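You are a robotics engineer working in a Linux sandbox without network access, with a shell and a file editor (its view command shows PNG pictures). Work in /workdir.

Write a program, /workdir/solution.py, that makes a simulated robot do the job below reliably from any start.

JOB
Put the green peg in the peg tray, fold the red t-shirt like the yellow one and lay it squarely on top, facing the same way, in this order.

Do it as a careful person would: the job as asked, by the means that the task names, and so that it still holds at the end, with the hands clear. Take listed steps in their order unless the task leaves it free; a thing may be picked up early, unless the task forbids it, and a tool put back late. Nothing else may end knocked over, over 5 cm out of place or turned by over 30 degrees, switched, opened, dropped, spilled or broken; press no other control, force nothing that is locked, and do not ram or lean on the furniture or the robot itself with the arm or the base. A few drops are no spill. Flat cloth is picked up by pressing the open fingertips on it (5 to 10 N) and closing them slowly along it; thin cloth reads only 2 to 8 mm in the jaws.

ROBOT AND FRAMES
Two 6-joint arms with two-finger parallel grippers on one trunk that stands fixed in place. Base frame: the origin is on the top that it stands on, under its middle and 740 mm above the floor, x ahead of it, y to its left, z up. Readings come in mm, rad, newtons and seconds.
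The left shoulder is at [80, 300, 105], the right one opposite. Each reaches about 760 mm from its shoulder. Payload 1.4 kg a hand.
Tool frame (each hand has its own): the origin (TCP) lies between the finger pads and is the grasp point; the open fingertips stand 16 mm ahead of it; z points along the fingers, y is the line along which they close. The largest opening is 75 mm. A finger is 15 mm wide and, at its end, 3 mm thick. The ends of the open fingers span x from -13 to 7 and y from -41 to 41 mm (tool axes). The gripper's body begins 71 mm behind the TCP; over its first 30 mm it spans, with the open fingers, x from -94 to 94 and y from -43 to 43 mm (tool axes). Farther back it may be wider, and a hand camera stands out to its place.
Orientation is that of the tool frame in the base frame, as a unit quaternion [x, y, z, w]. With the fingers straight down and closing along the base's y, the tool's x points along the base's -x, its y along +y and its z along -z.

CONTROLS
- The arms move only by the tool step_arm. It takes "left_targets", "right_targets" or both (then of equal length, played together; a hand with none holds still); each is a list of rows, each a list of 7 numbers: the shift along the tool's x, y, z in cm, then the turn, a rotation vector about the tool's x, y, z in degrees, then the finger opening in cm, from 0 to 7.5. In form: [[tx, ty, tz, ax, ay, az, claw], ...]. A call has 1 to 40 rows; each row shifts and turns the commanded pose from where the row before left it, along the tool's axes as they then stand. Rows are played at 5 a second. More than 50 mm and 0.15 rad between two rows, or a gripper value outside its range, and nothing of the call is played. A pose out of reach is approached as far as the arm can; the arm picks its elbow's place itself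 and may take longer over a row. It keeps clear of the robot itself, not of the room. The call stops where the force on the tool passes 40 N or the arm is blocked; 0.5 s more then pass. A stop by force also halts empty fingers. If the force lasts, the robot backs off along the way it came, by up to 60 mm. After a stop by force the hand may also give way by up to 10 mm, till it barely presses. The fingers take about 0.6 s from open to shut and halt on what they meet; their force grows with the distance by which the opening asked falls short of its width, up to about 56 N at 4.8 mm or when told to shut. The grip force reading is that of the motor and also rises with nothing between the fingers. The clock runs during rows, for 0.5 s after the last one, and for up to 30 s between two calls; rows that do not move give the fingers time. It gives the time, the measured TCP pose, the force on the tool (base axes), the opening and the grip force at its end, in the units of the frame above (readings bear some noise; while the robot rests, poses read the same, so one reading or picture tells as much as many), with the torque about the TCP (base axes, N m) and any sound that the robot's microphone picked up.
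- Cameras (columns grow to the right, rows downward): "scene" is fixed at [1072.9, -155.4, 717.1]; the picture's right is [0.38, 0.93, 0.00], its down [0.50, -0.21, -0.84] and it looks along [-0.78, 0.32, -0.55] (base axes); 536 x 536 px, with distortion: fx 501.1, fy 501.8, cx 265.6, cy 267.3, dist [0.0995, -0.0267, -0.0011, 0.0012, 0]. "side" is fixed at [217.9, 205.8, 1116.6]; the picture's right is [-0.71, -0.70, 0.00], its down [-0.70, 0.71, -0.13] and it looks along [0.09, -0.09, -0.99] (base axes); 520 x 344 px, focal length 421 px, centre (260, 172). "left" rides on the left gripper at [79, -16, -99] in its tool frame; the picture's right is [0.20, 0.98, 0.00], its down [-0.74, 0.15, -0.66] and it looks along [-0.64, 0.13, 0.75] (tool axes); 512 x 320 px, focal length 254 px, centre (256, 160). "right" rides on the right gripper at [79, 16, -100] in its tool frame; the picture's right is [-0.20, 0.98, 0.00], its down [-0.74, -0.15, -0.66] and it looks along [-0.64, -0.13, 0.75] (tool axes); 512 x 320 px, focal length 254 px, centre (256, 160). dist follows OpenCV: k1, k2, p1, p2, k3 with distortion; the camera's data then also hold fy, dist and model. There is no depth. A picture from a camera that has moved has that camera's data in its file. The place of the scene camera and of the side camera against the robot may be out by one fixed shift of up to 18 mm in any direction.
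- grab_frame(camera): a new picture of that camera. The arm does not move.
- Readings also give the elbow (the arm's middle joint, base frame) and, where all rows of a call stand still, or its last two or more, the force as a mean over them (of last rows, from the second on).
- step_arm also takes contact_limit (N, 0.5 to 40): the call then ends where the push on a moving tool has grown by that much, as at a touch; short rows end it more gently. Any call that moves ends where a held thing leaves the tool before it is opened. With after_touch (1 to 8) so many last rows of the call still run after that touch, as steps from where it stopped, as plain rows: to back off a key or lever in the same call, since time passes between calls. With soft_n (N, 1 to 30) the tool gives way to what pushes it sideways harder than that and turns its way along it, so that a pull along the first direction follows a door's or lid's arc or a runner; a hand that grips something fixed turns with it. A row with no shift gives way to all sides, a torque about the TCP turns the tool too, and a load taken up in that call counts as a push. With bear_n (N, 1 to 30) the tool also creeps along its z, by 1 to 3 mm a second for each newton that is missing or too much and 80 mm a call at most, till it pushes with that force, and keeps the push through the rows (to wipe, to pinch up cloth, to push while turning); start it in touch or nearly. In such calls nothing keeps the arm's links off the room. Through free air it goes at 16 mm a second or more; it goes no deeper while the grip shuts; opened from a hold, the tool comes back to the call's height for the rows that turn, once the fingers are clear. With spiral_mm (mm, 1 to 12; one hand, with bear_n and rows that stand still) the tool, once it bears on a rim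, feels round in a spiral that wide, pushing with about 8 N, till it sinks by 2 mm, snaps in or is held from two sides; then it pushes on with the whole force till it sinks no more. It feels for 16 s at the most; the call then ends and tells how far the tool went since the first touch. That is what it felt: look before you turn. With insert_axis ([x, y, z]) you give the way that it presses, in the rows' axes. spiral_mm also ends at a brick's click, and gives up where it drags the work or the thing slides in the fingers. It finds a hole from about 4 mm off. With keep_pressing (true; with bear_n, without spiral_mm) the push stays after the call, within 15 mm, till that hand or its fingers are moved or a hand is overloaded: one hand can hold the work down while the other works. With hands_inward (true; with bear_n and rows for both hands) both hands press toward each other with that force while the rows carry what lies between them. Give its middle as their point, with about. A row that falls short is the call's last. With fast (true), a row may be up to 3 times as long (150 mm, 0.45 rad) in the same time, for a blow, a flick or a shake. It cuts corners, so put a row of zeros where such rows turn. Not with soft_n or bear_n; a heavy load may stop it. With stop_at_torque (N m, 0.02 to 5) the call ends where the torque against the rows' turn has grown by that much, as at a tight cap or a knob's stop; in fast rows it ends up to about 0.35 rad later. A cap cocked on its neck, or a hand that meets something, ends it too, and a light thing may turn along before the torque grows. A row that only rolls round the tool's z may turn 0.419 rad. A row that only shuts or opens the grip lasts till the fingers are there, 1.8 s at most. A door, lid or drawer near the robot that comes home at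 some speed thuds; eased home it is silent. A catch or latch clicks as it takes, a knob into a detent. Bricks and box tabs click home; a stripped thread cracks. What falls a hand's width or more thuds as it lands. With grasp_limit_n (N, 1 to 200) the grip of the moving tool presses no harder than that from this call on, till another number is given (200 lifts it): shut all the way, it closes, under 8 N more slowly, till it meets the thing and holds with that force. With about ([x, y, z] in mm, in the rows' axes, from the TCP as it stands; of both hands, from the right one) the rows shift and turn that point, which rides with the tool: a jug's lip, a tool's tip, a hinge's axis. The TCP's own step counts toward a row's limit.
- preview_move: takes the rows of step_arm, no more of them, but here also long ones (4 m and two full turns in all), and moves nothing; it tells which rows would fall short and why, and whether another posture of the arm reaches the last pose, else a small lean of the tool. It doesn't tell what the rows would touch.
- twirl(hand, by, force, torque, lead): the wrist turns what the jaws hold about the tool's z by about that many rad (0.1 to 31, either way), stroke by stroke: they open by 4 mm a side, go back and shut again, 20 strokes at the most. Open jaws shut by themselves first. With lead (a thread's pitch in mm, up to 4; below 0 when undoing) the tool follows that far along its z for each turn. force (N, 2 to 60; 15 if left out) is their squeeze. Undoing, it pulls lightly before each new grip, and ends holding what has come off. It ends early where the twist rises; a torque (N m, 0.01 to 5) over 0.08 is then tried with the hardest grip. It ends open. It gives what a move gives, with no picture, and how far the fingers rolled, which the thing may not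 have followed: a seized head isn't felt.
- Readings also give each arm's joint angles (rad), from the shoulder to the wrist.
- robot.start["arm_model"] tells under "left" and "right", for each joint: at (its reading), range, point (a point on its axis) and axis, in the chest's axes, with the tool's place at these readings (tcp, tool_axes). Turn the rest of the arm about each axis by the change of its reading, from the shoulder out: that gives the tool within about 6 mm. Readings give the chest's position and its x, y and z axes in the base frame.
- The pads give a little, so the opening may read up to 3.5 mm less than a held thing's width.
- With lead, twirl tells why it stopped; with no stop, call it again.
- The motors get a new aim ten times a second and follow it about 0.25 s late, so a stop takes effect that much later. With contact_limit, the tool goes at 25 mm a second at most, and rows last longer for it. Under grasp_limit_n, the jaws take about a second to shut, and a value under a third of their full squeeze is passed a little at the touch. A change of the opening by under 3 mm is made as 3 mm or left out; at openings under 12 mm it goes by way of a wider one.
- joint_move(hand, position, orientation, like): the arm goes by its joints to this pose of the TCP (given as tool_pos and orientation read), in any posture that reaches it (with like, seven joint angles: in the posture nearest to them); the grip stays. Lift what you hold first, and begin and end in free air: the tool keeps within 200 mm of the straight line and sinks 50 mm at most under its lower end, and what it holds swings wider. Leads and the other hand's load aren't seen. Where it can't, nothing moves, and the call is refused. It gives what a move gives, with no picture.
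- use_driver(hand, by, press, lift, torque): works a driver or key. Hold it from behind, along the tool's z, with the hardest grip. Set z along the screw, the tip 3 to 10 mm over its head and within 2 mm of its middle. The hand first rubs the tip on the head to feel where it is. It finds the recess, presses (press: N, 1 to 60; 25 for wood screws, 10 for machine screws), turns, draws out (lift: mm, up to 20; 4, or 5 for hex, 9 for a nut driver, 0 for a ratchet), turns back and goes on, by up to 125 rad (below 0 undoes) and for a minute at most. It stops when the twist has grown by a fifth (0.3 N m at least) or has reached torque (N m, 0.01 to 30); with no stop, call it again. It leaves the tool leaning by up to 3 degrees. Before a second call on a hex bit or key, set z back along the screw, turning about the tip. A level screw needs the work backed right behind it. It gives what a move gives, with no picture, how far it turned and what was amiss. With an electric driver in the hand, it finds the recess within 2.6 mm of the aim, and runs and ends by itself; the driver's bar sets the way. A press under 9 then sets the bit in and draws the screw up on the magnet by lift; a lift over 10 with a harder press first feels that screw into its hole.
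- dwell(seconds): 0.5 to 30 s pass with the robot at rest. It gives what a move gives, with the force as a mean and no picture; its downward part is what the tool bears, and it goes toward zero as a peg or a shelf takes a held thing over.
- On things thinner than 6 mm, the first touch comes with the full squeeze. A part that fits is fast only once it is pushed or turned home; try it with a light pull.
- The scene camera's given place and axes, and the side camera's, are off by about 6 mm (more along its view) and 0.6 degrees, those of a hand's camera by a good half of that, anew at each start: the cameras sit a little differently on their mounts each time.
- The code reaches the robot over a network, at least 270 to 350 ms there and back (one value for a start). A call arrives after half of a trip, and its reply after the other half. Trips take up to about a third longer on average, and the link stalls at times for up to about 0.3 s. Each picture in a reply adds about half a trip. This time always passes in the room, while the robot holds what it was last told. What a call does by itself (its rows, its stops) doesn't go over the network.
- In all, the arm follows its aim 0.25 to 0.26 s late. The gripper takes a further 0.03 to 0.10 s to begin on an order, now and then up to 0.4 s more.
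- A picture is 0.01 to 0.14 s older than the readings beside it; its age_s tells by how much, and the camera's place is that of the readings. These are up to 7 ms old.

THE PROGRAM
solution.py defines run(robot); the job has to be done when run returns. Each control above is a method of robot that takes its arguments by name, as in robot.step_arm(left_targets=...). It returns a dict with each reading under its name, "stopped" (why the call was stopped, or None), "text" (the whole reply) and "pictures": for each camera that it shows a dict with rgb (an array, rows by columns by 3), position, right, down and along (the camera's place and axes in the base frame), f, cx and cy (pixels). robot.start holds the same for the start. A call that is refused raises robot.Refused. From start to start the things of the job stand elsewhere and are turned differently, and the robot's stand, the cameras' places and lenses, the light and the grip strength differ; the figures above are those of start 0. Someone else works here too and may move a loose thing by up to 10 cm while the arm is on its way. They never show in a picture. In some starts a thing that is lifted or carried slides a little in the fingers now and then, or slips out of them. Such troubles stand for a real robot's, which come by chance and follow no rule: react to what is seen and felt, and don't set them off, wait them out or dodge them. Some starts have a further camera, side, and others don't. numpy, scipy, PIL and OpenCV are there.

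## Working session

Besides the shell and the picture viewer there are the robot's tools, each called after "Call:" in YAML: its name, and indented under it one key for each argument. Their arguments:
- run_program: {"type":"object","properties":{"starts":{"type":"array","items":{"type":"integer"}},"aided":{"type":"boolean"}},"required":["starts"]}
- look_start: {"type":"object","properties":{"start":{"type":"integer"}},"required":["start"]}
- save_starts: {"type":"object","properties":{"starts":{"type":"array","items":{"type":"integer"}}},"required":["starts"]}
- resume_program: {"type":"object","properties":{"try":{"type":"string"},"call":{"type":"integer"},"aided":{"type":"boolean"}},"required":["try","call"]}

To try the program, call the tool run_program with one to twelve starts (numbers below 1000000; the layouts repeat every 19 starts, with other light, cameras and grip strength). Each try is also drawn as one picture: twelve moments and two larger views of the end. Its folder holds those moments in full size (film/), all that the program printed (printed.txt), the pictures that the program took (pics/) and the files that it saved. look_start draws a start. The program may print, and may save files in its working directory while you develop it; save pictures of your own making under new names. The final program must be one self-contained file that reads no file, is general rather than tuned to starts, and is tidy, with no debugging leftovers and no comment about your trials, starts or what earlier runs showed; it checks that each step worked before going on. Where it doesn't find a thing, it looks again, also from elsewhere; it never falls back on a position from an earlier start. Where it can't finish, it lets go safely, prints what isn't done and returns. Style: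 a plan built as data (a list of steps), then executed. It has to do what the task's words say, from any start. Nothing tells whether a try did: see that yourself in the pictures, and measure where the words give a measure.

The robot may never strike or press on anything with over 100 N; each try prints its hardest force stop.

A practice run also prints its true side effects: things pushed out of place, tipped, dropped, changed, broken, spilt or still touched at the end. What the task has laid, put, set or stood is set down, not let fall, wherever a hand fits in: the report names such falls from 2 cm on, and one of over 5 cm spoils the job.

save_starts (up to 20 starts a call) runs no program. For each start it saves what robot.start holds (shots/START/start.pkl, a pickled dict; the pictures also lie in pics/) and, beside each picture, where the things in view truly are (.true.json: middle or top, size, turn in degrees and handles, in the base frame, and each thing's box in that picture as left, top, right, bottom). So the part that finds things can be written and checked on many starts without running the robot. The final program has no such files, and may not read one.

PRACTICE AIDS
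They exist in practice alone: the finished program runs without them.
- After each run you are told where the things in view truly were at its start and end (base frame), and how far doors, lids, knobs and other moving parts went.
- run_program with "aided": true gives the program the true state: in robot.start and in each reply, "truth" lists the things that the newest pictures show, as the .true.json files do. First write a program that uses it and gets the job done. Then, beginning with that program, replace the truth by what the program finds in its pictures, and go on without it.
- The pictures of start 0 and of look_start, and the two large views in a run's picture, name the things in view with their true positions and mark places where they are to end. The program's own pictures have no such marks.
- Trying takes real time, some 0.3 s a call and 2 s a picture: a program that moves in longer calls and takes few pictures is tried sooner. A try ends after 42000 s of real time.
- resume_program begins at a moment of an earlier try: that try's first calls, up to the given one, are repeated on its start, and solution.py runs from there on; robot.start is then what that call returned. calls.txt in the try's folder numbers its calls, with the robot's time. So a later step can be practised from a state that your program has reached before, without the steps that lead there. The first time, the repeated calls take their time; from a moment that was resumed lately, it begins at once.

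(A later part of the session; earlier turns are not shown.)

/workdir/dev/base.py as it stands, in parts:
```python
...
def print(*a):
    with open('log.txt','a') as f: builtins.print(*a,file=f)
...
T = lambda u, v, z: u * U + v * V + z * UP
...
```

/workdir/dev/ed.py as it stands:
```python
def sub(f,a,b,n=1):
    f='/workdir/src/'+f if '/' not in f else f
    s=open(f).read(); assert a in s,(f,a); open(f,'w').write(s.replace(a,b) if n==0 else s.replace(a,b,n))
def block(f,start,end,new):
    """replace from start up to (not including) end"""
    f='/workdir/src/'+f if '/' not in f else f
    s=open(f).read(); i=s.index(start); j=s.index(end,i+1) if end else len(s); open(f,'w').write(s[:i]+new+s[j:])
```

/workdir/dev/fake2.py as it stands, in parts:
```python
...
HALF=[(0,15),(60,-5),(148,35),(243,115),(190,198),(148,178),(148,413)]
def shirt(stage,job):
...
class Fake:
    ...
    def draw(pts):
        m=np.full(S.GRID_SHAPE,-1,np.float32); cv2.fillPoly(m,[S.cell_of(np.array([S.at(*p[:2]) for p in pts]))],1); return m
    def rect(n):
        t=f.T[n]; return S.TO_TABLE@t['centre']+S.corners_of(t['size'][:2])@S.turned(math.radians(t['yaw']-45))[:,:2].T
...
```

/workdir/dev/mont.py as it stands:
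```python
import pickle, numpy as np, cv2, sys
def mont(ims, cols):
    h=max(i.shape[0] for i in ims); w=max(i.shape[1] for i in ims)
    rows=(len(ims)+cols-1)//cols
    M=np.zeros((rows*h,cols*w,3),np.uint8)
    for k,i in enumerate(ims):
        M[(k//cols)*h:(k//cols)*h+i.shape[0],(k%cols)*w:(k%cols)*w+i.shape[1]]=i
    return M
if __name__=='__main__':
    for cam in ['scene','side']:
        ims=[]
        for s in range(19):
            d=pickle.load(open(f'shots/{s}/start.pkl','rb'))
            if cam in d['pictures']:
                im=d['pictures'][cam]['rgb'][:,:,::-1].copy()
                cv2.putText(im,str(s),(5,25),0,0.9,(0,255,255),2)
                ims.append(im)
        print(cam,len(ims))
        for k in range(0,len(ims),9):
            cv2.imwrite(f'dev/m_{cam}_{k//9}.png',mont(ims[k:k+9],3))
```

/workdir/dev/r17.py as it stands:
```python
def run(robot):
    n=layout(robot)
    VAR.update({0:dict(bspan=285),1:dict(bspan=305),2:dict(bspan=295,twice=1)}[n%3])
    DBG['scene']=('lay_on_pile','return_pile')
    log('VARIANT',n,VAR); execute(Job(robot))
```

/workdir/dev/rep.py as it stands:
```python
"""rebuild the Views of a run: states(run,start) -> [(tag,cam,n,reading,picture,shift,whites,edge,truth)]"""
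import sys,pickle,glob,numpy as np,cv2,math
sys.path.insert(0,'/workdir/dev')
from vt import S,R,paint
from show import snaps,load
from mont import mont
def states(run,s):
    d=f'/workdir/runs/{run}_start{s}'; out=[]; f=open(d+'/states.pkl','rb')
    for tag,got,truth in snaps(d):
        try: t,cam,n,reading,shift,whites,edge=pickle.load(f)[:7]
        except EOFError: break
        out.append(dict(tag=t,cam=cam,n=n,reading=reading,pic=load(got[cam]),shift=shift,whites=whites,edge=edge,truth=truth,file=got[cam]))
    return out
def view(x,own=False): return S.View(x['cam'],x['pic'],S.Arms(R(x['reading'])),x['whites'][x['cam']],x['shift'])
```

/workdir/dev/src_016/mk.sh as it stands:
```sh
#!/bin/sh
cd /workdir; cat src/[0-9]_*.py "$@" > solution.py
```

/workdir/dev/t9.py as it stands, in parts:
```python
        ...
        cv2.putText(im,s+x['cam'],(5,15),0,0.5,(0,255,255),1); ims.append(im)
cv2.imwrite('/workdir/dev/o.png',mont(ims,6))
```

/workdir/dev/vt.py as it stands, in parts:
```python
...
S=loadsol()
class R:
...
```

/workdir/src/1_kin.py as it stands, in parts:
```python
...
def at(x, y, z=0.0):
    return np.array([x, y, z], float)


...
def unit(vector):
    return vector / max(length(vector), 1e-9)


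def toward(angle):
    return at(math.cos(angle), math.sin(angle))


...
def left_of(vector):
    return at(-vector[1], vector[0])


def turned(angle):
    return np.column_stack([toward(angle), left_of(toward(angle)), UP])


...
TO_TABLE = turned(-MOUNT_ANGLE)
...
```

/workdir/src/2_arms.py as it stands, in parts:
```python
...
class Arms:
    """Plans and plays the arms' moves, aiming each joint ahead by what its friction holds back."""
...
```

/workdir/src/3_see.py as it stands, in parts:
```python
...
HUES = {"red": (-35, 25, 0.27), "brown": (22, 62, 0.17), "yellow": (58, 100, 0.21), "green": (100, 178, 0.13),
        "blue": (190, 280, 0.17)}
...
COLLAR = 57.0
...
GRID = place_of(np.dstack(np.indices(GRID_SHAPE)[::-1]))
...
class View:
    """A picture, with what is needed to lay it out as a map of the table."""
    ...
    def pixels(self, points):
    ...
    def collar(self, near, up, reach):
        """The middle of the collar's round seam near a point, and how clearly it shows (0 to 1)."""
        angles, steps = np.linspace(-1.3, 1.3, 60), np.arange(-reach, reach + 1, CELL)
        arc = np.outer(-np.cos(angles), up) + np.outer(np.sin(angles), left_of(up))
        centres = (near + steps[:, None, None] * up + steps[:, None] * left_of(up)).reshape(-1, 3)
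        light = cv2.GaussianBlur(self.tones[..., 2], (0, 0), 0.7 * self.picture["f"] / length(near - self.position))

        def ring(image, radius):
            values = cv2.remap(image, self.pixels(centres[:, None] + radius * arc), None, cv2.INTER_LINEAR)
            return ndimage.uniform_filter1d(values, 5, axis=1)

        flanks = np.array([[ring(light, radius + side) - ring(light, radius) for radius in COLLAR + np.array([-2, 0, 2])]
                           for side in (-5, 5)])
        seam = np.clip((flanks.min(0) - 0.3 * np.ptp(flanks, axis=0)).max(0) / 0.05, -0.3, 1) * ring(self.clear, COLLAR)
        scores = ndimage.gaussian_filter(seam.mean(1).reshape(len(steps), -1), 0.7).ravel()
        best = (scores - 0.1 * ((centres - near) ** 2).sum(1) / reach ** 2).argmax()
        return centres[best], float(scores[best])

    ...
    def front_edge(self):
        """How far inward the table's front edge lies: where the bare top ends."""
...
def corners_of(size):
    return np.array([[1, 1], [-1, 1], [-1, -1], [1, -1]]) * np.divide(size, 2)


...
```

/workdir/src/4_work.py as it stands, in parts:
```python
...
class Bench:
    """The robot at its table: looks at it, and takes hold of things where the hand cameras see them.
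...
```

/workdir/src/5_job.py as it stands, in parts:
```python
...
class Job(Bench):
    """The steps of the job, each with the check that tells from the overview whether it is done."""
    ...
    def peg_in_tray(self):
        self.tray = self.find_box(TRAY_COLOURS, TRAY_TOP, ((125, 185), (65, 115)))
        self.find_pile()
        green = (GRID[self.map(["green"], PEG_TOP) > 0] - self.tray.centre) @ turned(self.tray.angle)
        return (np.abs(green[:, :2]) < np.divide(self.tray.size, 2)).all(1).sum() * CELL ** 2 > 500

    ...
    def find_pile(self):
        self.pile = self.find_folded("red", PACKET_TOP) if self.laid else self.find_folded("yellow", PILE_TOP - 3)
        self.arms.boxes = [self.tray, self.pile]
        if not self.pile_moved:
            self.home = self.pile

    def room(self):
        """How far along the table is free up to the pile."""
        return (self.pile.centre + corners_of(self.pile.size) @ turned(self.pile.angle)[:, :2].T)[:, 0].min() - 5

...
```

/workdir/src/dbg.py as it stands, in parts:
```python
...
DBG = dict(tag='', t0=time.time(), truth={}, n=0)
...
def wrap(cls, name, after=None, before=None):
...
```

```bash
cd /workdir; python3 - <<'EOF'
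import sys; sys.path.insert(0,'dev')
from ed import *
f='/workdir/dev/fake2.py'
block(f,"def shirt(stage,job):","class Fake:",'''def shirt(stage,job,f):
    if stage=='heap': return None
    e=job.edge
    def st(pts,o,deg):
        up=S.toward(math.radians(deg)); return [S.at(*o)-t*up+s*S.left_of(up) for s,t in pts]
    other=[(-s,t) for s,t in HALF[::-1]]
    d=f.d; b=f.b; deg=-15 if e>-350 else -8
    hb=S.at(b-15,e+335)+413*S.toward(math.radians(deg))-148*S.left_of(S.toward(math.radians(deg)))
    B=st([(225,140),(190,198),(148,178),(148,413)]+other[:-1],hb[:2]+S.at(0,min(305,-45-e)-312)[:2],deg)
    if stage=='open_heap': return [(65+d,-100),(370+d,-28),(372+d,-80),(345+d,-92),(470+d,-280),(300+d,-420),(150+d,-420),(80+d,-280),(0+d,-280)]
    if stage=='spread': return B
    if stage=='fold_in_half': return st([(0,15),(60,-5),(148,35),(190,20),(200,120),(148,178),(148,214),(-148,214),(-148,178),(-200,120),(-190,20),(-148,35),(-60,-5)],(300,job.middle[1]),0)
    return f.pile+S.corners_of((180,219))@S.turned(0.05)[:,:2].T
''')
block(f,"    def mp(job","    S.View.collar",'''    f.stage='heap'
    def mp(job,colours,height,views=None):
        c=colours[0]
        if c=='red':
            pts=shirt(f.stage,job,f)
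            if pts is None:
                t=f.T['red t-shirt']; oc=np.array(t['own_corners']); A=S.unit((S.TO_TABLE@(oc[3]-oc[2]))*S.FLAT)
                pts=[S.TO_TABLE@t['centre']+a*A+b*S.left_of(A) for a,b in [(-154,35),(-90,-60),(-20,-110),(50,-50),(117,0),(112,30),(0,90),(-100,75)]]
        elif c=='yellow' and hasattr(f,'pile'): pts=f.pile+S.corners_of((176,216))@S.turned(0.05)[:,:2].T
        elif c=='green' and hasattr(f,'peg'): pts=f.peg
        else: pts=rect({'green':'green peg','brown':'peg tray','yellow':'folded yellow t-shirt'}[c])
        return np.where(S.GRID[...,1]<job.edge,np.float32(-1),draw(pts))
    S.Bench.map=mp
    def drawn(job,r,goal,*a): f.pile=goal*S.FLAT
    def pushed(job,r,rest): f.pile=f.pile+rest
    def released(job,r,*a):
        f.stage=S.DBG['tag']
        if f.stage=='open_heap': f.d=np.clip(job.room()-280,200,230)-215; f.b=np.clip(job.room()-420,100,130)
    def pegged(job,r): f.peg=job.tray.centre+S.corners_of((100,16))@S.turned(job.tray.angle)[:,:2].T
    S.wrap(S.Job,'draw_pile',drawn); S.wrap(S.Job,'push_pile',pushed); S.wrap(S.Bench,'release',released); S.wrap(S.Job,'take_peg',pegged)
    S.View.rim=lambda *a:0.0
''')
EOF
src/mk.sh src/dbg.py dev/r17.py; python3 dev/fake2.py 0 1 2 3 4 5 2>&1 | tail -150
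```

```text
   hinge off/tilt [(1, 21), (3, 22), (6, 29)]
   hinge off/tilt [(29, 43), (3, 45), (14, 53)]
   hinge off/tilt [(13, 44), (13, 31), (16, 28), (18, 23), (1, 21)]
   hinge off/tilt [(5, 17), (6, 15), (4, 17), (5, 16), (6, 16)]
WARN lay_on_pile CLOSE 73 23 row,ballL,ballR [4, 3, 3] of 11 [array([ 362.8, -146.3,  152.8]), array([ 364.1, -294.4,  162.9])]
   hinge off/tilt [(6, 16)]
   hinge off/tilt [(6, 16)]
   hinge off/tilt [(6, 16), (6, 16)]
   done? lay_on_pile True
   pile [ 414. -222.   64.] 94 true [([717, -221, 31], 95.0), ([711, -220, 10], 92.0)]
   done? return_pile False
   pile [ 724. -226.   64.] 94 true [([717, -221, 31], 95.0), ([711, -220, 10], 92.0)]
   done? return_pile True
Done.
start 3 cpu 3.8 clock 196.2
   pile [ 770. -176.   39.] 86 true [([764, -169, 31], 86.0), ([764, -170, 10], 84.0)]
   done? put_peg False
   pile [ 770. -176.   39.] 86 true [([764, -169, 31], 86.0), ([764, -170, 10], 84.0)]
   done? put_peg True
   pile [ 770. -176.   39.] 86 true [([764, -169, 31], 86.0), ([764, -170, 10], 84.0)]
   done? make_room True
   done? open_heap False
   done? open_heap True
   done? spread False
   STANCE spread right [ 453.8 -261.9    3. ] tilt 39 off 2 slant -0.1
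   lie 405 -9 [ 458.2 -304.8    0. ]
   done? spread True
   done? fold_in_half False
   lie 405 -9 [ 458.2 -304.8    0. ]
   hinge off/tilt [(3, 9), (12, 26), (9, 24), (0, 31), (0, 32)]
   hinge off/tilt [(1, 15), (9, 25), (5, 22), (0, 32), (0, 33)]
   hinge off/tilt [(0, 11), (0, 11), (3, 15), (11, 25), (11, 25)]
   hinge off/tilt [(7, 22), (0, 26), (0, 32), (0, 33), (0, 33), (11, 26)]
   hinge off/tilt [(5, 14)]
   hinge off/tilt [(7, 10)]
   hinge off/tilt [(5, 14), (7, 16)]
   done? fold_in_half True
   pile [ 770. -176.   39.] 86 true [([764, -169, 31], 86.0), ([764, -170, 10], 84.0)]
   done? fetch_pile False
   STANCE fetch_pile left [ 750.  -179.8   42. ] tilt 37 off 1 slant 0.0
   pile [ 414. -172.   39.] 93 true [([764, -169, 31], 86.0), ([764, -170, 10], 84.0)]
   done? fetch_pile True
   done? lay_on_pile False
   hinge off/tilt [(1, 18), (20, 45), (20, 44), (34, 40), (57, 40), (49, 40), (30, 40), (20, 40)]
   hinge off/tilt [(1, 28), (54, 50), (6, 47), (6, 28), (15, 22), (7, 22), (4, 23), (7, 20)]
   hinge off/tilt [(1, 26), (11, 20), (7, 32), (7, 43), (1, 46), (3, 47), (5, 39), (10, 29), (15, 26), (19, 23), (5, 21), (6, 21), (7, 19), (6, 21), (7, 20), (7, 20)]
   there {'right': array([ 0.,  0., -0.]), 'left': array([ 0.,  0., -0.])}
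   hinge off/tilt [(1, 26), (11, 20), (7, 32)]
   hinge off/tilt [(7, 43), (1, 46), (3, 47)]
   hinge off/tilt [(5, 39), (10, 29), (15, 26), (19, 23), (5, 21)]
   hinge off/tilt [(6, 21), (7, 19), (6, 21), (7, 20), (7, 20)]
   hinge off/tilt [(7, 20)]
   hinge off/tilt [(7, 20)]
   hinge off/tilt [(7, 20), (7, 20)]
   done? lay_on_pile True
   pile [ 414. -172.   64.] 94 true [([764, -169, 31], 86.0), ([764, -170, 10], 84.0)]
   done? return_pile False
   pile [ 770. -176.   64.] 94 true [([764, -169, 31], 86.0), ([764, -170, 10], 84.0)]
   done? return_pile True
Done.
start 4 cpu 3.8 clock 197.7
   pile [ 688. -184.   39.] 91 true [([692, -177, 31], 91.0), ([689, -179, 10], 88.0)]
   done? put_peg False
   pile [ 688. -184.   39.] 91 true [([692, -177, 31], 91.0), ([689, -179, 10], 88.0)]
   done? put_peg True
   pile [ 688. -184.   39.] 91 true [([692, -177, 31], 91.0), ([689, -179, 10], 88.0)]
   done? make_room True
   done? open_heap False
   done? open_heap True
   done? spread False
   STANCE spread right [ 453.8 -261.9    3. ] tilt 39 off 2 slant -0.1
   lie 405 -9 [ 458.2 -304.8    0. ]
   done? spread True
   done? fold_in_half False
   lie 405 -9 [ 458.2 -304.8    0. ]
   hinge off/tilt [(3, 9), (12, 26), (9, 24), (0, 31), (0, 32)]
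   hinge off/tilt [(1, 15), (9, 25), (5, 22), (0, 32), (0, 33)]
   hinge off/tilt [(0, 11), (0, 11), (3, 15), (11, 25), (11, 25)]
   hinge off/tilt [(7, 22), (0, 26), (0, 32), (0, 33), (0, 33), (11, 26)]
   hinge off/tilt [(5, 14)]
   hinge off/tilt [(7, 10)]
   hinge off/tilt [(5, 14), (7, 16)]
   done? fold_in_half True
   pile [ 688. -184.   39.] 91 true [([692, -177, 31], 91.0), ([689, -179, 10], 88.0)]
   done? fetch_pile False
   pile [ 414. -172.   39.] 93 true [([692, -177, 31], 91.0), ([689, -179, 10], 88.0)]
   done? fetch_pile True
   done? lay_on_pile False
   hinge off/tilt [(1, 18), (20, 45), (20, 44), (34, 40), (57, 40), (49, 40), (30, 40), (20, 40)]
   hinge off/tilt [(1, 28), (54, 50), (6, 47), (6, 28), (15, 22), (7, 22), (4, 23), (7, 20)]
   hinge off/tilt [(1, 26), (11, 20), (7, 32), (7, 43), (1, 46), (3, 47), (5, 39), (10, 29), (15, 26), (19, 23), (5, 21), (6, 21), (7, 19), (6, 21), (7, 20), (7, 20)]
   there {'right': array([ 0.,  0., -0.]), 'left': array([ 0.,  0., -0.])}
   hinge off/tilt [(1, 26), (11, 20), (7, 32)]
   hinge off/tilt [(7, 43), (1, 46), (3, 47)]
   hinge off/tilt [(5, 39), (10, 29), (15, 26), (19, 23), (5, 21)]
   hinge off/tilt [(6, 21), (7, 19), (6, 21), (7, 20), (7, 20)]
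   hinge off/tilt [(7, 20)]
   hinge off/tilt [(7, 20)]
   hinge off/tilt [(7, 20), (7, 20)]
   done? lay_on_pile True
   pile [ 414. -172.   64.] 94 true [([692, -177, 31], 91.0), ([689, -179, 10], 88.0)]
   done? return_pile False
   pile [ 688. -184.   64.] 94 true [([692, -177, 31], 91.0), ([689, -179, 10], 88.0)]
   done? return_pile True
Done.
start 5 cpu 4.4 clock 220.3
   pile [ 604. -170.   39.] 95 true [([601, -164, 31], 97.0), ([594, -164, 10], 95.0)]
   done? put_peg False
   pile [ 604. -170.   39.] 95 true [([601, -164, 31], 97.0), ([594, -164, 10], 95.0)]
   done? put_peg True
   pile [ 604. -170.   39.] 95 true [([601, -164, 31], 97.0), ([594, -164, 10], 95.0)]
   done? make_room True
   done? open_heap False
   done? open_heap True
   done? spread False
   STANCE spread right [ 443.8 -261.8    3. ] tilt 37 off 2 slant -0.1
   done? spread False
   lie 407 -9 [ 429.2 -309.8    0. ]
   done? spread True
   done? fold_in_half False
   lie 407 -9 [ 429.2 -309.8    0. ]
   hinge off/tilt [(1, 12), (12, 26), (3, 19), (0, 31), (0, 32)]
   hinge off/tilt [(2, 8), (18, 25), (9, 23), (3, 28), (2, 31)]
   hinge off/tilt [(1, 12), (1, 12), (3, 16), (12, 26), (10, 25)]
   hinge off/tilt [(6, 22), (0, 27), (0, 32), (0, 33), (0, 33), (4, 20)]
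   hinge off/tilt [(5, 14)]
   hinge off/tilt [(8, 10)]
   hinge off/tilt [(6, 14), (3, 19)]
   done? fold_in_half True
   pile [ 604. -170.   39.] 95 true [([601, -164, 31], 97.0), ([594, -164, 10], 95.0)]
   done? fetch_pile False
   pile [ 414. -172.   39.] 93 true [([601, -164, 31], 97.0), ([594, -164, 10], 95.0)]
   done? fetch_pile True
   done? lay_on_pile False
   hinge off/tilt [(1, 18), (20, 45), (20, 44), (34, 40), (57, 40), (49, 40), (30, 40), (20, 40)]
   hinge off/tilt [(1, 28), (54, 50), (6, 47), (6, 28), (15, 22), (7, 22), (4, 23), (7, 20)]
   hinge off/tilt [(1, 26), (11, 20), (7, 32), (7, 43), (1, 46), (3, 47), (5, 39), (10, 29), (15, 26), (19, 23), (5, 21), (6, 21), (7, 19), (6, 21), (7, 20), (7, 20)]
   there {'right': array([ 0.,  0., -0.]), 'left': array([ 0.,  0., -0.])}
   hinge off/tilt [(1, 26), (11, 20), (7, 32)]
   hinge off/tilt [(7, 43), (1, 46), (3, 47)]
   hinge off/tilt [(5, 39), (10, 29), (15, 26), (19, 23), (5, 21)]
   hinge off/tilt [(6, 21), (7, 19), (6, 21), (7, 20), (7, 20)]
   hinge off/tilt [(7, 20)]
   hinge off/tilt [(7, 20)]
   hinge off/tilt [(7, 20), (7, 20)]
   done? lay_on_pile True
   pile [ 414. -172.   64.] 94 true [([601, -164, 31], 97.0), ([594, -164, 10], 95.0)]
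   done? return_pile False
   pile [ 604. -170.   64.] 94 true [([601, -164, 31], 97.0), ([594, -164, 10], 95.0)]
   done? return_pile True
```

```bash
cd /workdir; python3 dev/fake2.py $(seq 0 18) 2>&1 | grep -E "^start|WARN|SHORT|SETBACK|Not done|Traceback|Error|STANCE" | cut -c1-200
```

```text
start 0 cpu 4.0 clock 200.1
   STANCE spread right [ 453.7 -262.     3. ] tilt 39 off 2 slant -0.1
   STANCE lay_on_pile right [ 103.  -314.4    4. ] tilt 32 off 8 slant 0.1
WARN lay_on_pile LIMIT right [ 129.4 -250.6  261.9] [-2.8  1.5 67.6 87.4  5.4  2.1]
WARN lay_on_pile CLOSE 62 24 row,ballL,ballR [6, 3, 3] of 9 [array([ 483.3, -146.1,  368.7]), array([ 473.6, -288.7,  378.6])]
WARN lay_on_pile CLOSE 64 19 row,ballL,ballR [4, 3, 3] of 11 [array([ 358.6, -145.8,  154.8]), array([ 361.6, -294.5,  165.6])]
start 1 cpu 3.9 clock 203.8
   STANCE put_peg left [   8. -282.    4.] tilt 6 off 14 slant 0.9
   STANCE spread right [ 439.9 -261.6    3. ] tilt 36 off 2 slant -0.1
   STANCE lay_on_pile right [ 103.  -314.3    4. ] tilt 32 off 8 slant 0.1
WARN lay_on_pile LIMIT right [ 129.5 -249.3  262. ] [-2.8  1.5 67.6 87.4  5.7  2.9]
start 2 cpu 4.2 clock 234.3
   STANCE spread right [ 453.7 -262.     3. ] tilt 39 off 2 slant -0.1
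   STANCE fetch_pile left [ 703.9 -229.7   42. ] tilt 36 off 1 slant 0.0
   STANCE lay_on_pile right [ 103.  -315.1    4. ] tilt 32 off 8 slant 0.1
WARN lay_on_pile CLOSE 73 23 row,ballL,ballR [4, 3, 3] of 11 [array([ 362.8, -146.3,  152.8]), array([ 364.1, -294.4,  162.9])]
start 3 cpu 3.6 clock 196.2
   STANCE spread right [ 453.8 -261.9    3. ] tilt 39 off 2 slant -0.1
   STANCE fetch_pile left [ 750.  -179.8   42. ] tilt 37 off 1 slant 0.0
start 4 cpu 3.6 clock 197.7
   STANCE spread right [ 453.8 -261.9    3. ] tilt 39 off 2 slant -0.1
start 5 cpu 4.1 clock 220.3
   STANCE spread right [ 443.8 -261.8    3. ] tilt 37 off 2 slant -0.1
start 6 cpu 3.9 clock 204.2
   STANCE spread right [ 453.8 -261.9    3. ] tilt 39 off 2 slant -0.1
   STANCE fetch_pile left [ 746. -176.   42.] tilt 36 off 1 slant 0.0
start 7 cpu 4.0 clock 207.8
   STANCE spread right [ 453.7 -262.     3. ] tilt 39 off 2 slant -0.1
   STANCE fetch_pile left [ 732.  -229.8   42. ] tilt 40 off 1 slant 0.0
   STANCE lay_on_pile right [ 103.  -315.1    4. ] tilt 32 off 8 slant 0.1
WARN lay_on_pile CLOSE 64 23 row,ballL,ballR [4, 3, 3] of 11 [array([ 361.7, -145.8,  152.7]), array([ 363.9, -295. ,  162.6])]
start 8 cpu 4.3 clock 233.4
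   STANCE spread right [ 453.8 -261.9    3. ] tilt 39 off 2 slant -0.1
   STANCE fetch_pile left [ 768.1 -170.3   42. ] tilt 39 off 1 slant 0.0
start 9 cpu 4.1 clock 204.1
   STANCE spread right [ 453.7 -262.     3. ] tilt 39 off 2 slant -0.1
   STANCE fetch_pile left [ 710.  -229.7   42. ] tilt 37 off 1 slant 0.0
   STANCE lay_on_pile right [ 103.  -315.1    4. ] tilt 32 off 8 slant 0.1
WARN lay_on_pile CLOSE 63 23 row,ballL,ballR [4, 3, 3] of 11 [array([ 362.5, -145.5,  152.6]), array([ 364. , -295. ,  162.5])]
start 10 cpu 4.2 clock 215.4
   STANCE put_peg left [  -8. -286.    4.] tilt 17 off 11 slant 1.6
   STANCE spread right [ 453.7 -262.     3. ] tilt 39 off 2 slant -0.1
   STANCE lay_on_pile right [ 103.  -315.1    4. ] tilt 32 off 8 slant 0.1
WARN lay_on_pile CLOSE 70 23 row,ballL,ballR [4, 3, 3] of 11 [array([ 360.9, -146.9,  152.7]), array([ 363.8, -296. ,  162.6])]
start 11 cpu 4.5 clock 233.5
   STANCE spread right [ 453.8 -261.9    3. ] tilt 39 off 2 slant -0.1
   STANCE fetch_pile left [ 756.  -172.2   42. ] tilt 37 off 1 slant 0.0
start 12 cpu 4.0 clock 194.2
   STANCE spread right [ 453.7 -262.     3. ] tilt 39 off 2 slant -0.1
   STANCE lay_on_pile right [ 103. -315.    4.] tilt 32 off 8 slant 0.1
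WARN lay_on_pile CLOSE 63 19 row,ballL,ballR [4, 3, 3] of 11 [array([ 358.7, -146.4,  154.8]), array([ 361.6, -294.7,  165.5])]
start 13 cpu 4.0 clock 189.2
   STANCE spread right [ 453.8 -261.9    3. ] tilt 39 off 2 slant -0.1
start 14 cpu 4.5 clock 229.7
   STANCE spread right [ 453.7 -262.     3. ] tilt 39 off 2 slant -0.1
   STANCE lay_on_pile right [ 103.  -315.1    4. ] tilt 32 off 8 slant 0.1
WARN lay_on_pile CLOSE 72 23 row,ballL,ballR [4, 3, 3] of 11 [array([ 361.8, -145.8,  152.7]), array([ 363.9, -295. ,  162.6])]
start 15 cpu 4.2 clock 211.8
   STANCE spread right [ 453.7 -262.     3. ] tilt 39 off 2 slant -0.1
   STANCE lay_on_pile right [ 103.  -315.1    4. ] tilt 32 off 8 slant 0.1
WARN lay_on_pile CLOSE 70 24 row,ballL,ballR [4, 3, 3] of 11 [array([ 360.9, -146.5,  152.5]), array([ 364. , -296.4,  162.7])]
start 16 cpu 4.2 clock 201.8
   STANCE spread right [ 441.9 -261.6    3. ] tilt 36 off 2 slant -0.1
   STANCE lay_on_pile right [ 103.  -314.3    4. ] tilt 32 off 8 slant 0.1
WARN lay_on_pile LIMIT right [ 129.5 -249.3  262. ] [-2.8  1.5 67.6 87.4  5.7  2.9]
WARN lay_on_pile CLOSE 62 23 row,ballL,ballR [6, 3, 3] of 9 [array([ 483.2, -146.3,  367.7]), array([ 473.8, -288.1,  378.6])]
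WARN lay_on_pile CLOSE 64 23 row,ballL,ballR [5, 3, 3] of 11 [array([ 375.8, -146.3,  135.7]), array([ 379.6, -294.5,  144.9])]
start 17 cpu 4.9 clock 236.7
WARN open_heap OWN right [  24.  -252.8  113. ]
   STANCE spread right [ 453.7 -262.     3. ] tilt 39 off 2 slant -0.1
   STANCE lay_on_pile right [ 103.  -315.1    4. ] tilt 32 off 8 slant 0.1
WARN lay_on_pile CLOSE 79 24 row,ballL,ballR [4, 3, 3] of 11 [array([ 361. , -146. ,  152.7]), array([ 364. , -296. ,  162.8])]
start 18 cpu 4.2 clock 201.3
   STANCE spread right [ 435.9 -261.6    3. ] tilt 35 off 1 slant -0.1
   STANCE lay_on_pile right [ 103.  -314.3    4. ] tilt 32 off 8 slant 0.1
WARN lay_on_pile LIMIT right [ 129.5 -249.6  262. ] [-2.9  1.5 67.6 87.4  5.7  2.9]
WARN lay_on_pile CLOSE 64 24 row,ballL,ballR [5, 3, 3] of 11 [array([ 377.5, -145.8,  135.5]), array([ 379.8, -294.9,  144.6])]
```

```bash
cd /workdir; ls runs | tail -30; cat > dev/t14.py <<'EOF'
"""offline checks of the new detectors on an old run"""
import sys; sys.path.insert(0,'/workdir/dev')
from rep import *
run=sys.argv[1]
def job_at(x,st):
    j=S.Job.__new__(S.Job); j.arms=S.Arms(R(x['reading'])); j.views=[view(x)]; j.edge=j.views[0].front_edge(); j.laid=False; j.pile_moved=False; j.tray=None; j.misses={h:np.zeros(3) for h in S.HANDS}
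    return j
for d in sorted(glob.glob(f'/workdir/runs/{run}_start*'),key=lambda d:int(d.split('start')[1])):
    s=d.split('start')[1]; st=states(run,s); side=[x for x in st if x['cam']=='side']
    print('--',s,[x['tag'] for x in side])
    for i,x in enumerate(side):
        j=job_at(x,st); T=x['truth']; out=x['tag']+' edge %d '%j.edge
        try:
            if i<2: out+=' in_tray %s'%j.peg_in_tray()
            tags=[y['tag'] for y in side]
            j.laid='lay_on_pile' in tags and i>=max(k for k,t in enumerate(tags) if t=='lay_on_pile')
            j.find_pile(); y=T['red t-shirt' if j.laid else 'folded yellow t-shirt']; c=S.TO_TABLE@y['centre']
            out+=' pile err %s ang %d/%d'%((j.pile.centre-c)[:2].round(),math.degrees(j.pile.angle),y.get('yaw',0)+45)
        except Exception as e: out+=' EXC %r'%e
        print('   ',out)
EOF
python3 dev/t14.py 016
```

```text
014_start2
014_start4
014_start5
014_start7
014_start8
014_start9
015_start0
015_start1
015_start12
015_start13
015_start15
015_start17
015_start2
015_start4
015_start5
015_start7
015_start8
015_start9
016_start57
016_start58
016_start59
016_start60
016_start61
016_start62
016_start63
016_start64
016_start66
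016_start67
016_start68
016_start71
-- 57 ['put_peg', 'put_peg', 'open_heap', 'bare_side', 'fold_in_half', 'fetch_pile', 'lay_on_pile', 'lay_on_pile', 'return_pile', 'return_pile']
    put_peg edge -399  in_tray False EXC KeyError('folded yellow t-shirt')
    put_peg edge -379  in_tray True pile err [5. 8.] ang 91/91
    open_heap edge -379  pile err [5. 8.] ang 91/91
    bare_side edge -379  pile err [5. 8.] ang 91/91
    fold_in_half edge -379  pile err [5. 8.] ang 91/91
    fetch_pile edge -379  pile err [-207.   14.] ang 98/91
    lay_on_pile edge -371  EXC AttributeError("'Job' object has no attribute 'pile'")
    lay_on_pile edge -379  pile err [-7. 34.] ang 98/45
    return_pile edge -379  pile err [ 0. 38.] ang 84/45
    return_pile edge -379  pile err [ 5. 12.] ang 94/45
-- 58 ['put_peg', 'put_peg', 'open_heap', 'bare_side', 'fold_in_half', 'fetch_pile', 'lay_on_pile', 'lay_on_pile', 'return_pile']
    put_peg edge -367  in_tray False EXC KeyError('folded yellow t-shirt')
    put_peg edge -385  in_tray True pile err [ 0. -2.] ang 86/86
    open_heap edge -385  pile err [ 0. -2.] ang 86/86
    bare_side edge -385  pile err [ 0. -2.] ang 86/86
    fold_in_half edge -385  pile err [ 0. -2.] ang 86/86
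    fetch_pile edge -385  pile err [-154.    2.] ang 97/86
    lay_on_pile edge -385  pile err [-2. -1.] ang 95/96
    lay_on_pile edge -385  pile err [-4.  1.] ang 95/45
    return_pile edge -385  pile err [-2.  2.] ang 90/45
-- 59 ['put_peg', 'put_peg', 'open_heap', 'bare_side', 'fold_in_half', 'fetch_pile', 'lay_on_pile', 'lay_on_pile', 'return_pile', 'return_pile']
    put_peg edge -397  in_tray False EXC KeyError('folded yellow t-shirt')
    put_peg edge -381  in_tray True pile err [-1.  5.] ang 96/95
    open_heap edge -381  pile err [-1.  5.] ang 96/95
    bare_side edge -381  pile err [-1.  5.] ang 96/95
    fold_in_half edge -381  pile err [-1.  5.] ang 96/95
    fetch_pile edge -381  pile err [-289.    9.] ang 102/95
    lay_on_pile edge -379  pile err [-3.  2.] ang 104/100
    lay_on_pile edge -381  pile err [-3. 16.] ang 96/45
    return_pile edge -381  pile err [ 0. 17.] ang 84/45
    return_pile edge -381  pile err [ 0. 18.] ang 89/45
-- 60 ['put_peg', 'put_peg', 'open_heap', 'bare_side', 'fold_in_half', 'fetch_pile', 'lay_on_pile', 'lay_on_pile', 'return_pile', 'return_pile']
    put_peg edge -325  in_tray False EXC KeyError('folded yellow t-shirt')
    put_peg edge -325  in_tray True pile err [6. 5.] ang 86/86
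    open_heap edge -327  pile err [6. 5.] ang 87/86
    bare_side edge -327  pile err [6. 5.] ang 86/86
    fold_in_half edge -327  pile err [6. 5.] ang 87/86
    fetch_pile edge -327  pile err [-352.    1.] ang 96/86
    lay_on_pile edge -325  pile err [3. 7.] ang 98/95
    lay_on_pile edge -327  pile err [ 3. 20.] ang 94/45
    return_pile edge -327  pile err [ 8. 19.] ang 87/45
    return_pile edge -327  pile err [ 9. 19.] ang 90/45
-- 61 ['put_peg', 'put_peg', 'open_heap', 'bare_side', 'fold_in_half', 'fetch_pile', 'lay_on_pile', 'lay_on_pile', 'return_pile', 'return_pile']
    put_peg edge -337  in_tray False EXC KeyError('folded yellow t-shirt')
    put_peg edge -341  in_tray True pile err [-14.  -5.] ang 91/91
    open_heap edge -341  pile err [-14.  -5.] ang 91/91
    bare_side edge -341  pile err [-14.  -5.] ang 93/91
    fold_in_half edge -341  pile err [-14.  -5.] ang 91/91
    fetch_pile edge -341  pile err [-266.    7.] ang 94/91
    lay_on_pile edge -341  EXC AttributeError("'Job' object has no attribute 'pile'")
    lay_on_pile edge -341  pile err [-27.   2.] ang 95/45
    return_pile edge -341  pile err [-9. -8.] ang 92/45
    return_pile edge -341  pile err [-22.   6.] ang 100/45
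-- 62 ['put_peg', 'put_peg', 'open_heap', 'bare_side', 'fold_in_half', 'fetch_pile', 'lay_on_pile', 'lay_on_pile', 'return_pile']
    put_peg edge -321  in_tray False EXC KeyError('folded yellow t-shirt')
    put_peg edge -317  in_tray True pile err [15. 14.] ang 99/97
    open_heap edge -317  pile err [15. 14.] ang 99/97
    bare_side edge -317  pile err [15. 14.] ang 99/97
    fold_in_half edge -317  pile err [15. 14.] ang 99/97
    fetch_pile edge -317  pile err [-181.    0.] ang 106/97
    lay_on_pile edge -331  pile err [11. 12.] ang 105/104
    lay_on_pile edge -317  pile err [-20.  46.] ang 110/45
    return_pile edge -317  pile err [-6. 55.] ang 86/45
-- 63 ['put_peg', 'put_peg', 'open_heap', 'bare_side', 'fold_in_half', 'fetch_pile', 'lay_on_pile', 'lay_on_pile', 'return_pile', 'return_pile']
    put_peg edge -317  in_tray False EXC KeyError('folded yellow t-shirt')
    put_peg edge -331  in_tray True pile err [5. 7.] ang 100/98
    open_heap edge -331  pile err [5. 7.] ang 100/98
    bare_side edge -331  pile err [5. 7.] ang 100/98
    fold_in_half edge -331  pile err [5. 7.] ang 100/98
    fetch_pile edge -331  pile err [-357.   -3.] ang 104/98
    lay_on_pile edge -329  EXC AttributeError("'Job' object has no attribute 'pile'")
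    lay_on_pile edge -331  pile err [2. 9.] ang 112/45
    return_pile edge -331  pile err [ 3. 10.] ang 97/45
    return_pile edge -331  pile err [ 2. 21.] ang 93/45
-- 64 ['put_peg', 'put_peg', 'open_heap', 'bare_side', 'fold_in_half', 'fetch_pile', 'fetch_pile', 'lay_on_pile', 'lay_on_pile', 'return_pile', 'return_pile']
    put_peg edge -377  in_tray False EXC KeyError('folded yellow t-shirt')
    put_peg edge -385  in_tray True pile err [12. -3.] ang 98/97
    open_heap edge -385  pile err [12. -3.] ang 98/97
    bare_side edge -385  pile err [12. -3.] ang 98/97
    fold_in_half edge -385  pile err [12. -3.] ang 98/97
    fetch_pile edge -385  pile err [24.  3.] ang 96/97
    fetch_pile edge -385  pile err [-324.  -11.] ang 102/97
    lay_on_pile edge -385  EXC AttributeError("'Job' object has no attribute 'pile'")
    lay_on_pile edge -385  pile err [ 14. -16.] ang 113/45
    return_pile edge -385  pile err [ 14. -14.] ang 90/45
    return_pile edge -385  pile err [ 0. 51.] ang 97/45
-- 66 ['put_peg', 'put_peg', 'open_heap', 'bare_side', 'fold_in_half', 'fetch_pile', 'lay_on_pile', 'lay_on_pile', 'return_pile', 'return_pile']
    put_peg edge -385  in_tray False EXC KeyError('folded yellow t-shirt')
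    put_peg edge -399  in_tray True pile err [-15. -15.] ang 93/90
    open_heap edge -399  pile err [-17. -15.] ang 93/90
    bare_side edge -399  pile err [-15. -15.] ang 93/90
    fold_in_half edge -399  pile err [-15. -15.] ang 93/90
    fetch_pile edge -399  pile err [-297.   -7.] ang 90/90
    lay_on_pile edge -399  pile err [-17. -13.] ang 92/89
    lay_on_pile edge -399  pile err [-18.   2.] ang 89/45
    return_pile edge -399  pile err [-18.   3.] ang 87/45
    return_pile edge -399  pile err [-20.   6.] ang 100/45
-- 67 ['put_peg', 'put_peg', 'open_heap', 'bare_side', 'fold_in_half', 'fetch_pile', 'lay_on_pile', 'lay_on_pile', 'return_pile']
    put_peg edge -375  in_tray False EXC KeyError('folded yellow t-shirt')
    put_peg edge -389  in_tray True pile err [-2. -7.] ang 94/94
    open_heap edge -389  pile err [-2. -7.] ang 94/94
    bare_side edge -389  pile err [-2. -7.] ang 94/94
    fold_in_half edge -389  pile err [-2. -7.] ang 95/94
    fetch_pile edge -389  pile err [-128.   -5.] ang 103/94
    lay_on_pile edge -389  pile err [-0. -6.] ang 101/102
    lay_on_pile edge -389  pile err [-4. -0.] ang 110/45
    return_pile edge -389  pile err [-2. -2.] ang 98/45
-- 68 ['put_peg', 'put_peg', 'open_heap', 'bare_side', 'fold_in_half', 'fetch_pile', 'lay_on_pile', 'lay_on_pile', 'return_pile', 'return_pile', 'return_pile']
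    put_peg edge -325  EXC AttributeError("'Job' object has no attribute 'pile'")
    put_peg edge -343  EXC AttributeError("'Job' object has no attribute 'pile'")
    open_heap edge -343  EXC AttributeError("'Job' object has no attribute 'pile'")
    bare_side edge -343  EXC AttributeError("'Job' object has no attribute 'pile'")
    fold_in_half edge -343  EXC AttributeError("'Job' object has no attribute 'pile'")
    fetch_pile edge -343  pile err [-359.  -15.] ang 96/96
    lay_on_pile edge -343  pile err [ -9. -11.] ang 95/96
    lay_on_pile edge -343  pile err [-11.   9.] ang 92/45
    return_pile edge -343  pile err [-7. 11.] ang 90/45
    return_pile edge -343  EXC AttributeError("'Job' object has no attribute 'pile'")
    return_pile edge -343  EXC AttributeError("'Job' object has no attribute 'pile'")
-- 71 ['put_peg', 'put_peg', 'open_heap', 'bare_side', 'fold_in_half', 'fetch_pile', 'lay_on_pile', 'lay_on_pile', 'return_pile', 'return_pile', 'return_pile']
    put_peg edge -385  in_tray False EXC KeyError('folded yellow t-shirt')
    put_peg edge -393  in_tray True pile err [ -1. -10.] ang 94/93
    open_heap edge -393  pile err [ -1. -10.] ang 94/93
    bare_side edge -393  pile err [-1. -8.] ang 93/93
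    fold_in_half edge -393  pile err [-1. -8.] ang 93/93
    fetch_pile edge -393  pile err [-281.  -24.] ang 96/93
    lay_on_pile edge -393  EXC AttributeError("'Job' object has no attribute 'pile'")
    lay_on_pile edge -393  pile err [-4. -3.] ang 94/45
    return_pile edge -393  pile err [-3. -4.] ang 88/45
    return_pile edge -393  pile err [ 0. -1.] ang 91/45
    return_pile edge -393  pile err [-1.  1.] ang 100/45
```

```bash
cd /workdir; cat dev/t9.py; cat > dev/t15.py <<'EOF'
"""collar in the overview and in the left hand's view before the lay pinch"""
import sys; sys.path.insert(0,'/workdir/dev')
from rep import *
run=sys.argv[1]; ims=[]
for d in sorted(glob.glob(f'/workdir/runs/{run}_start*'),key=lambda d:int(d.split('start')[1])):
    s=d.split('start')[1]; st=states(run,s)
    k=[i for i,x in enumerate(st) if x['tag']=='lay_on_pile' and x['cam']=='left']
    if len(k)<2: continue
    x=st[k[1]]; o=[y for y in st[:k[0]] if y['cam']=='side'][-1]
    n=S.TO_TABLE@o['truth']['red t-shirt']['neck']; n[2]=8
    for y,reach in ((o,36),(x,30)):
        v=view(y); up=S.ALONG
        c,q=v.collar(n+20*up,up,reach+10)
        print(s,y['cam'],(c-n).round(),round(q,2),end=' | ')
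        Vv,Uu=np.meshgrid(np.arange(n[1]+110,n[1]-110,-1.),np.arange(n[0]-130,n[0]+90,1.),indexing='ij')
        im=cv2.remap(v.picture['rgb'][:,:,::-1].copy(),v.pixels(np.dstack([Uu,Vv,0*Uu+8])),None,cv2.INTER_CUBIC); im=np.uint8(np.clip(im[:,:,2:3].repeat(3,2)*(150/np.percentile(im[:,:,2],50)),0,255))
        px=lambda p:(int(p[0]-n[0]+130),int(n[1]+110-p[1]))
        cv2.circle(im,px(c),2,(0,255,0),-1); cv2.circle(im,px(c),66,(0,160,0),1); cv2.putText(im,f'{s} {q:.2f}',(3,14),0,0.5,(0,255,255),1); ims.append(im)
    print()
cv2.imwrite('/workdir/dev/o.png',mont(ims,6))
EOF
python3 dev/t15.py 016
```

```text
"""maps at the lay pinch: side | right | left"""
import sys,re; sys.path.insert(0,'/workdir/dev')
from rep import *
run=sys.argv[1]; ims=[]
for s in sys.argv[2:]:
    st=states(run,s); side=[x for x in st if x['tag']=='fetch_pile' and x['cam']=='side'][-1]
    hs=[x for x in st if x['tag']=='lay_on_pile' and x['cam'] in S.HANDS][2:4]
    t=open(f'/workdir/runs/{run}_start{s}/log.txt').read().split('== lay_on_pile')[1]
    num=lambda g:np.array([float(a) for a in g.replace(',',' ').split()])
    neck=num(re.search(r'collar \[.*?\] -> \(array\(\[(.*?)\]',t)[1]); ms=re.findall(r'miss (\w+) \[(.*?)\] -> \[(.*?)\]',t)[2:4]
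    B,A=np.meshgrid(np.arange(-60,-400,-1.),np.arange(40,370,1.),indexing='ij'); P=np.dstack([A,B,0*A+6]); px=lambda p:(int(p[0]-40),int(-60-p[1]))
    for x,m in zip([side]+hs,[None]+ms):
        sh=num(m[2]) if m else np.zeros(3)
        v=view(x); im=cv2.remap(v.picture['rgb'][:,:,::-1].copy(),v.pixels(P+sh),None,cv2.INTER_CUBIC); im=np.uint8(np.clip(im*(190/np.percentile(im,90)),0,255))
        if not m: o=S.blobs(v.map(['red'],6),8000)[0]
        for p in o[::6]: cv2.circle(im,px(p),1,(255,255,0),-1)
        for a in np.linspace(-1.3,1.3,9): cv2.circle(im,px(neck-57*S.toward(a)),1,(0,255,0),-1)
        for mm in ms: cv2.circle(im,px(num(mm[1])),3,(255,0,0),-1)
        cv2.putText(im,s+x['cam'],(5,15),0,0.5,(0,255,255),1); ims.append(im)
cv2.imwrite('/workdir/dev/o.png',mont(ims,6))
57 side [-4.  6.  0.] 0.62 | 57 left [  0. -12.   0.] 0.43 | 
58 side [-8. 20.  0.] 0.3 | 58 left [16. -2.  0.] 0.11 | 
59 side [-4.  4.  0.] 0.59 | 59 left [-8.  2.  0.] 0.6 | 
60 side [2. 4. 0.] 0.63 | 60 left [26.  6.  0.] 0.36 | 
61 side [-22. -10.   0.] 0.55 | 61 left [-8. -8.  0.] 0.54 | 
62 side [10. 20.  0.] 0.79 | 62 left [28. 10.  0.] 0.35 | 
63 side [6. 6. 0.] 0.7 | 63 left [2. 8. 0.] 0.6 | 
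64 side [56.  0.  0.] 0.46 | 64 left [ 0. -2.  0.] 0.33 | 
66 side [-18.  -6.   0.] 0.36 | 66 left [-4. -2.  0.] 0.47 | 
67 side [38. -4.  0.] 0.18 | 67 left [-8.  2.  0.] 0.36 | 
68 side [-18.  -4.   0.] 0.48 | 68 left [-14.   2.   0.] 0.47 | 
71 side [-6. -2.  0.] 0.57 | 71 left [6. 2. 0.] 0.49 | /workdir/dev/t15.py:16: RuntimeWarning: divide by zero encountered in scalar divide
  im=cv2.remap(v.picture['rgb'][:,:,::-1].copy(),v.pixels(np.dstack([Uu,Vv,0*Uu+8])),None,cv2.INTER_CUBIC); im=np.uint8(np.clip(im[:,:,2:3].repeat(3,2)*(150/np.percentile(im[:,:,2],50)),0,255))
/workdir/dev/t15.py:16: RuntimeWarning: invalid value encountered in multiply
  im=cv2.remap(v.picture['rgb'][:,:,::-1].copy(),v.pixels(np.dstack([Uu,Vv,0*Uu+8])),None,cv2.INTER_CUBIC); im=np.uint8(np.clip(im[:,:,2:3].repeat(3,2)*(150/np.percentile(im[:,:,2],50)),0,255))
/workdir/dev/t15.py:16: RuntimeWarning: invalid value encountered in cast
  im=cv2.remap(v.picture['rgb'][:,:,::-1].copy(),v.pixels(np.dstack([Uu,Vv,0*Uu+8])),None,cv2.INTER_CUBIC); im=np.uint8(np.clip(im[:,:,2:3].repeat(3,2)*(150/np.percentile(im[:,:,2],50)),0,255))
```

View /workdir/dev/o.png

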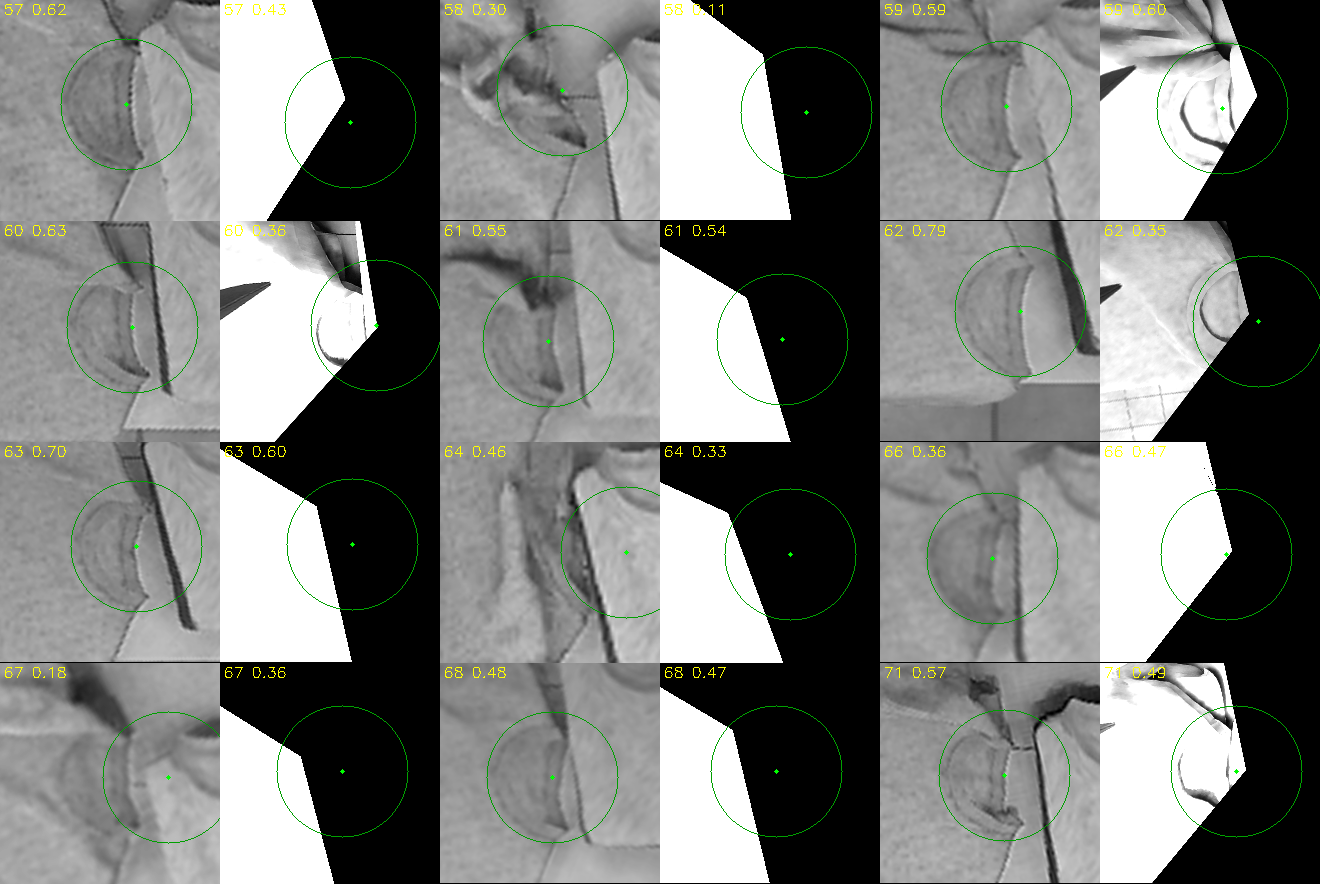

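```bash
cd /workdir; python3 - <<'EOF'
import sys; sys.path.insert(0,'dev')
from ed import *
sub('3_see.py',"""        seam = np.clip((flanks.min(0) - 0.3 * np.ptp(flanks, axis=0)).max(0) / 0.05, -0.3, 1) * ring(self.clear, COLLAR)
""","""        red = np.float32(self.clear * (self.tones[..., 0] - self.white[0] > HUES["red"][2]))
        seam = np.clip((flanks.min(0) - 0.3 * np.ptp(flanks, axis=0)).max(0) / 0.05, -0.3, 1) * ring(red, COLLAR + 5)
""")
sub('/workdir/dev/t15.py',"(150/np.percentile(im[:,:,2],50))","(150/np.percentile(im[:,:,2][im[:,:,2]>0],50))")
EOF
src/mk.sh src/dbg.py dev/r17.py; python3 dev/t15.py 016
```

```text
57 side [-4.  6.  0.] 0.62 | 57 left [-2.  6.  0.] 0.42 | 
58 side [-8. 20.  0.] 0.29 | 58 left [-4. 14.  0.] 0.15 | 
59 side [-4.  4.  0.] 0.59 | 59 left [-8.  2.  0.] 0.6 | 
60 side [2. 4. 0.] 0.63 | 60 left [26.  8.  0.] 0.36 | 
61 side [-22. -10.   0.] 0.55 | 61 left [-8. -8.  0.] 0.54 | 
62 side [10. 20.  0.] 0.79 | 62 left [28. 32.  0.] 0.4 | 
63 side [6. 6. 0.] 0.7 | 63 left [2. 8. 0.] 0.59 | 
64 side [56.  0.  0.] 0.44 | 64 left [ 0. -2.  0.] 0.29 | 
66 side [-18.  -6.   0.] 0.36 | 66 left [-4.  0.  0.] 0.48 | 
67 side [40. -6.  0.] 0.21 | 67 left [-6. -2.  0.] 0.34 | 
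68 side [-18.  -4.   0.] 0.48 | 68 left [-14.   2.   0.] 0.44 | 
71 side [-6. -2.  0.] 0.57 | 71 left [6. 2. 0.] 0.5 | 
```

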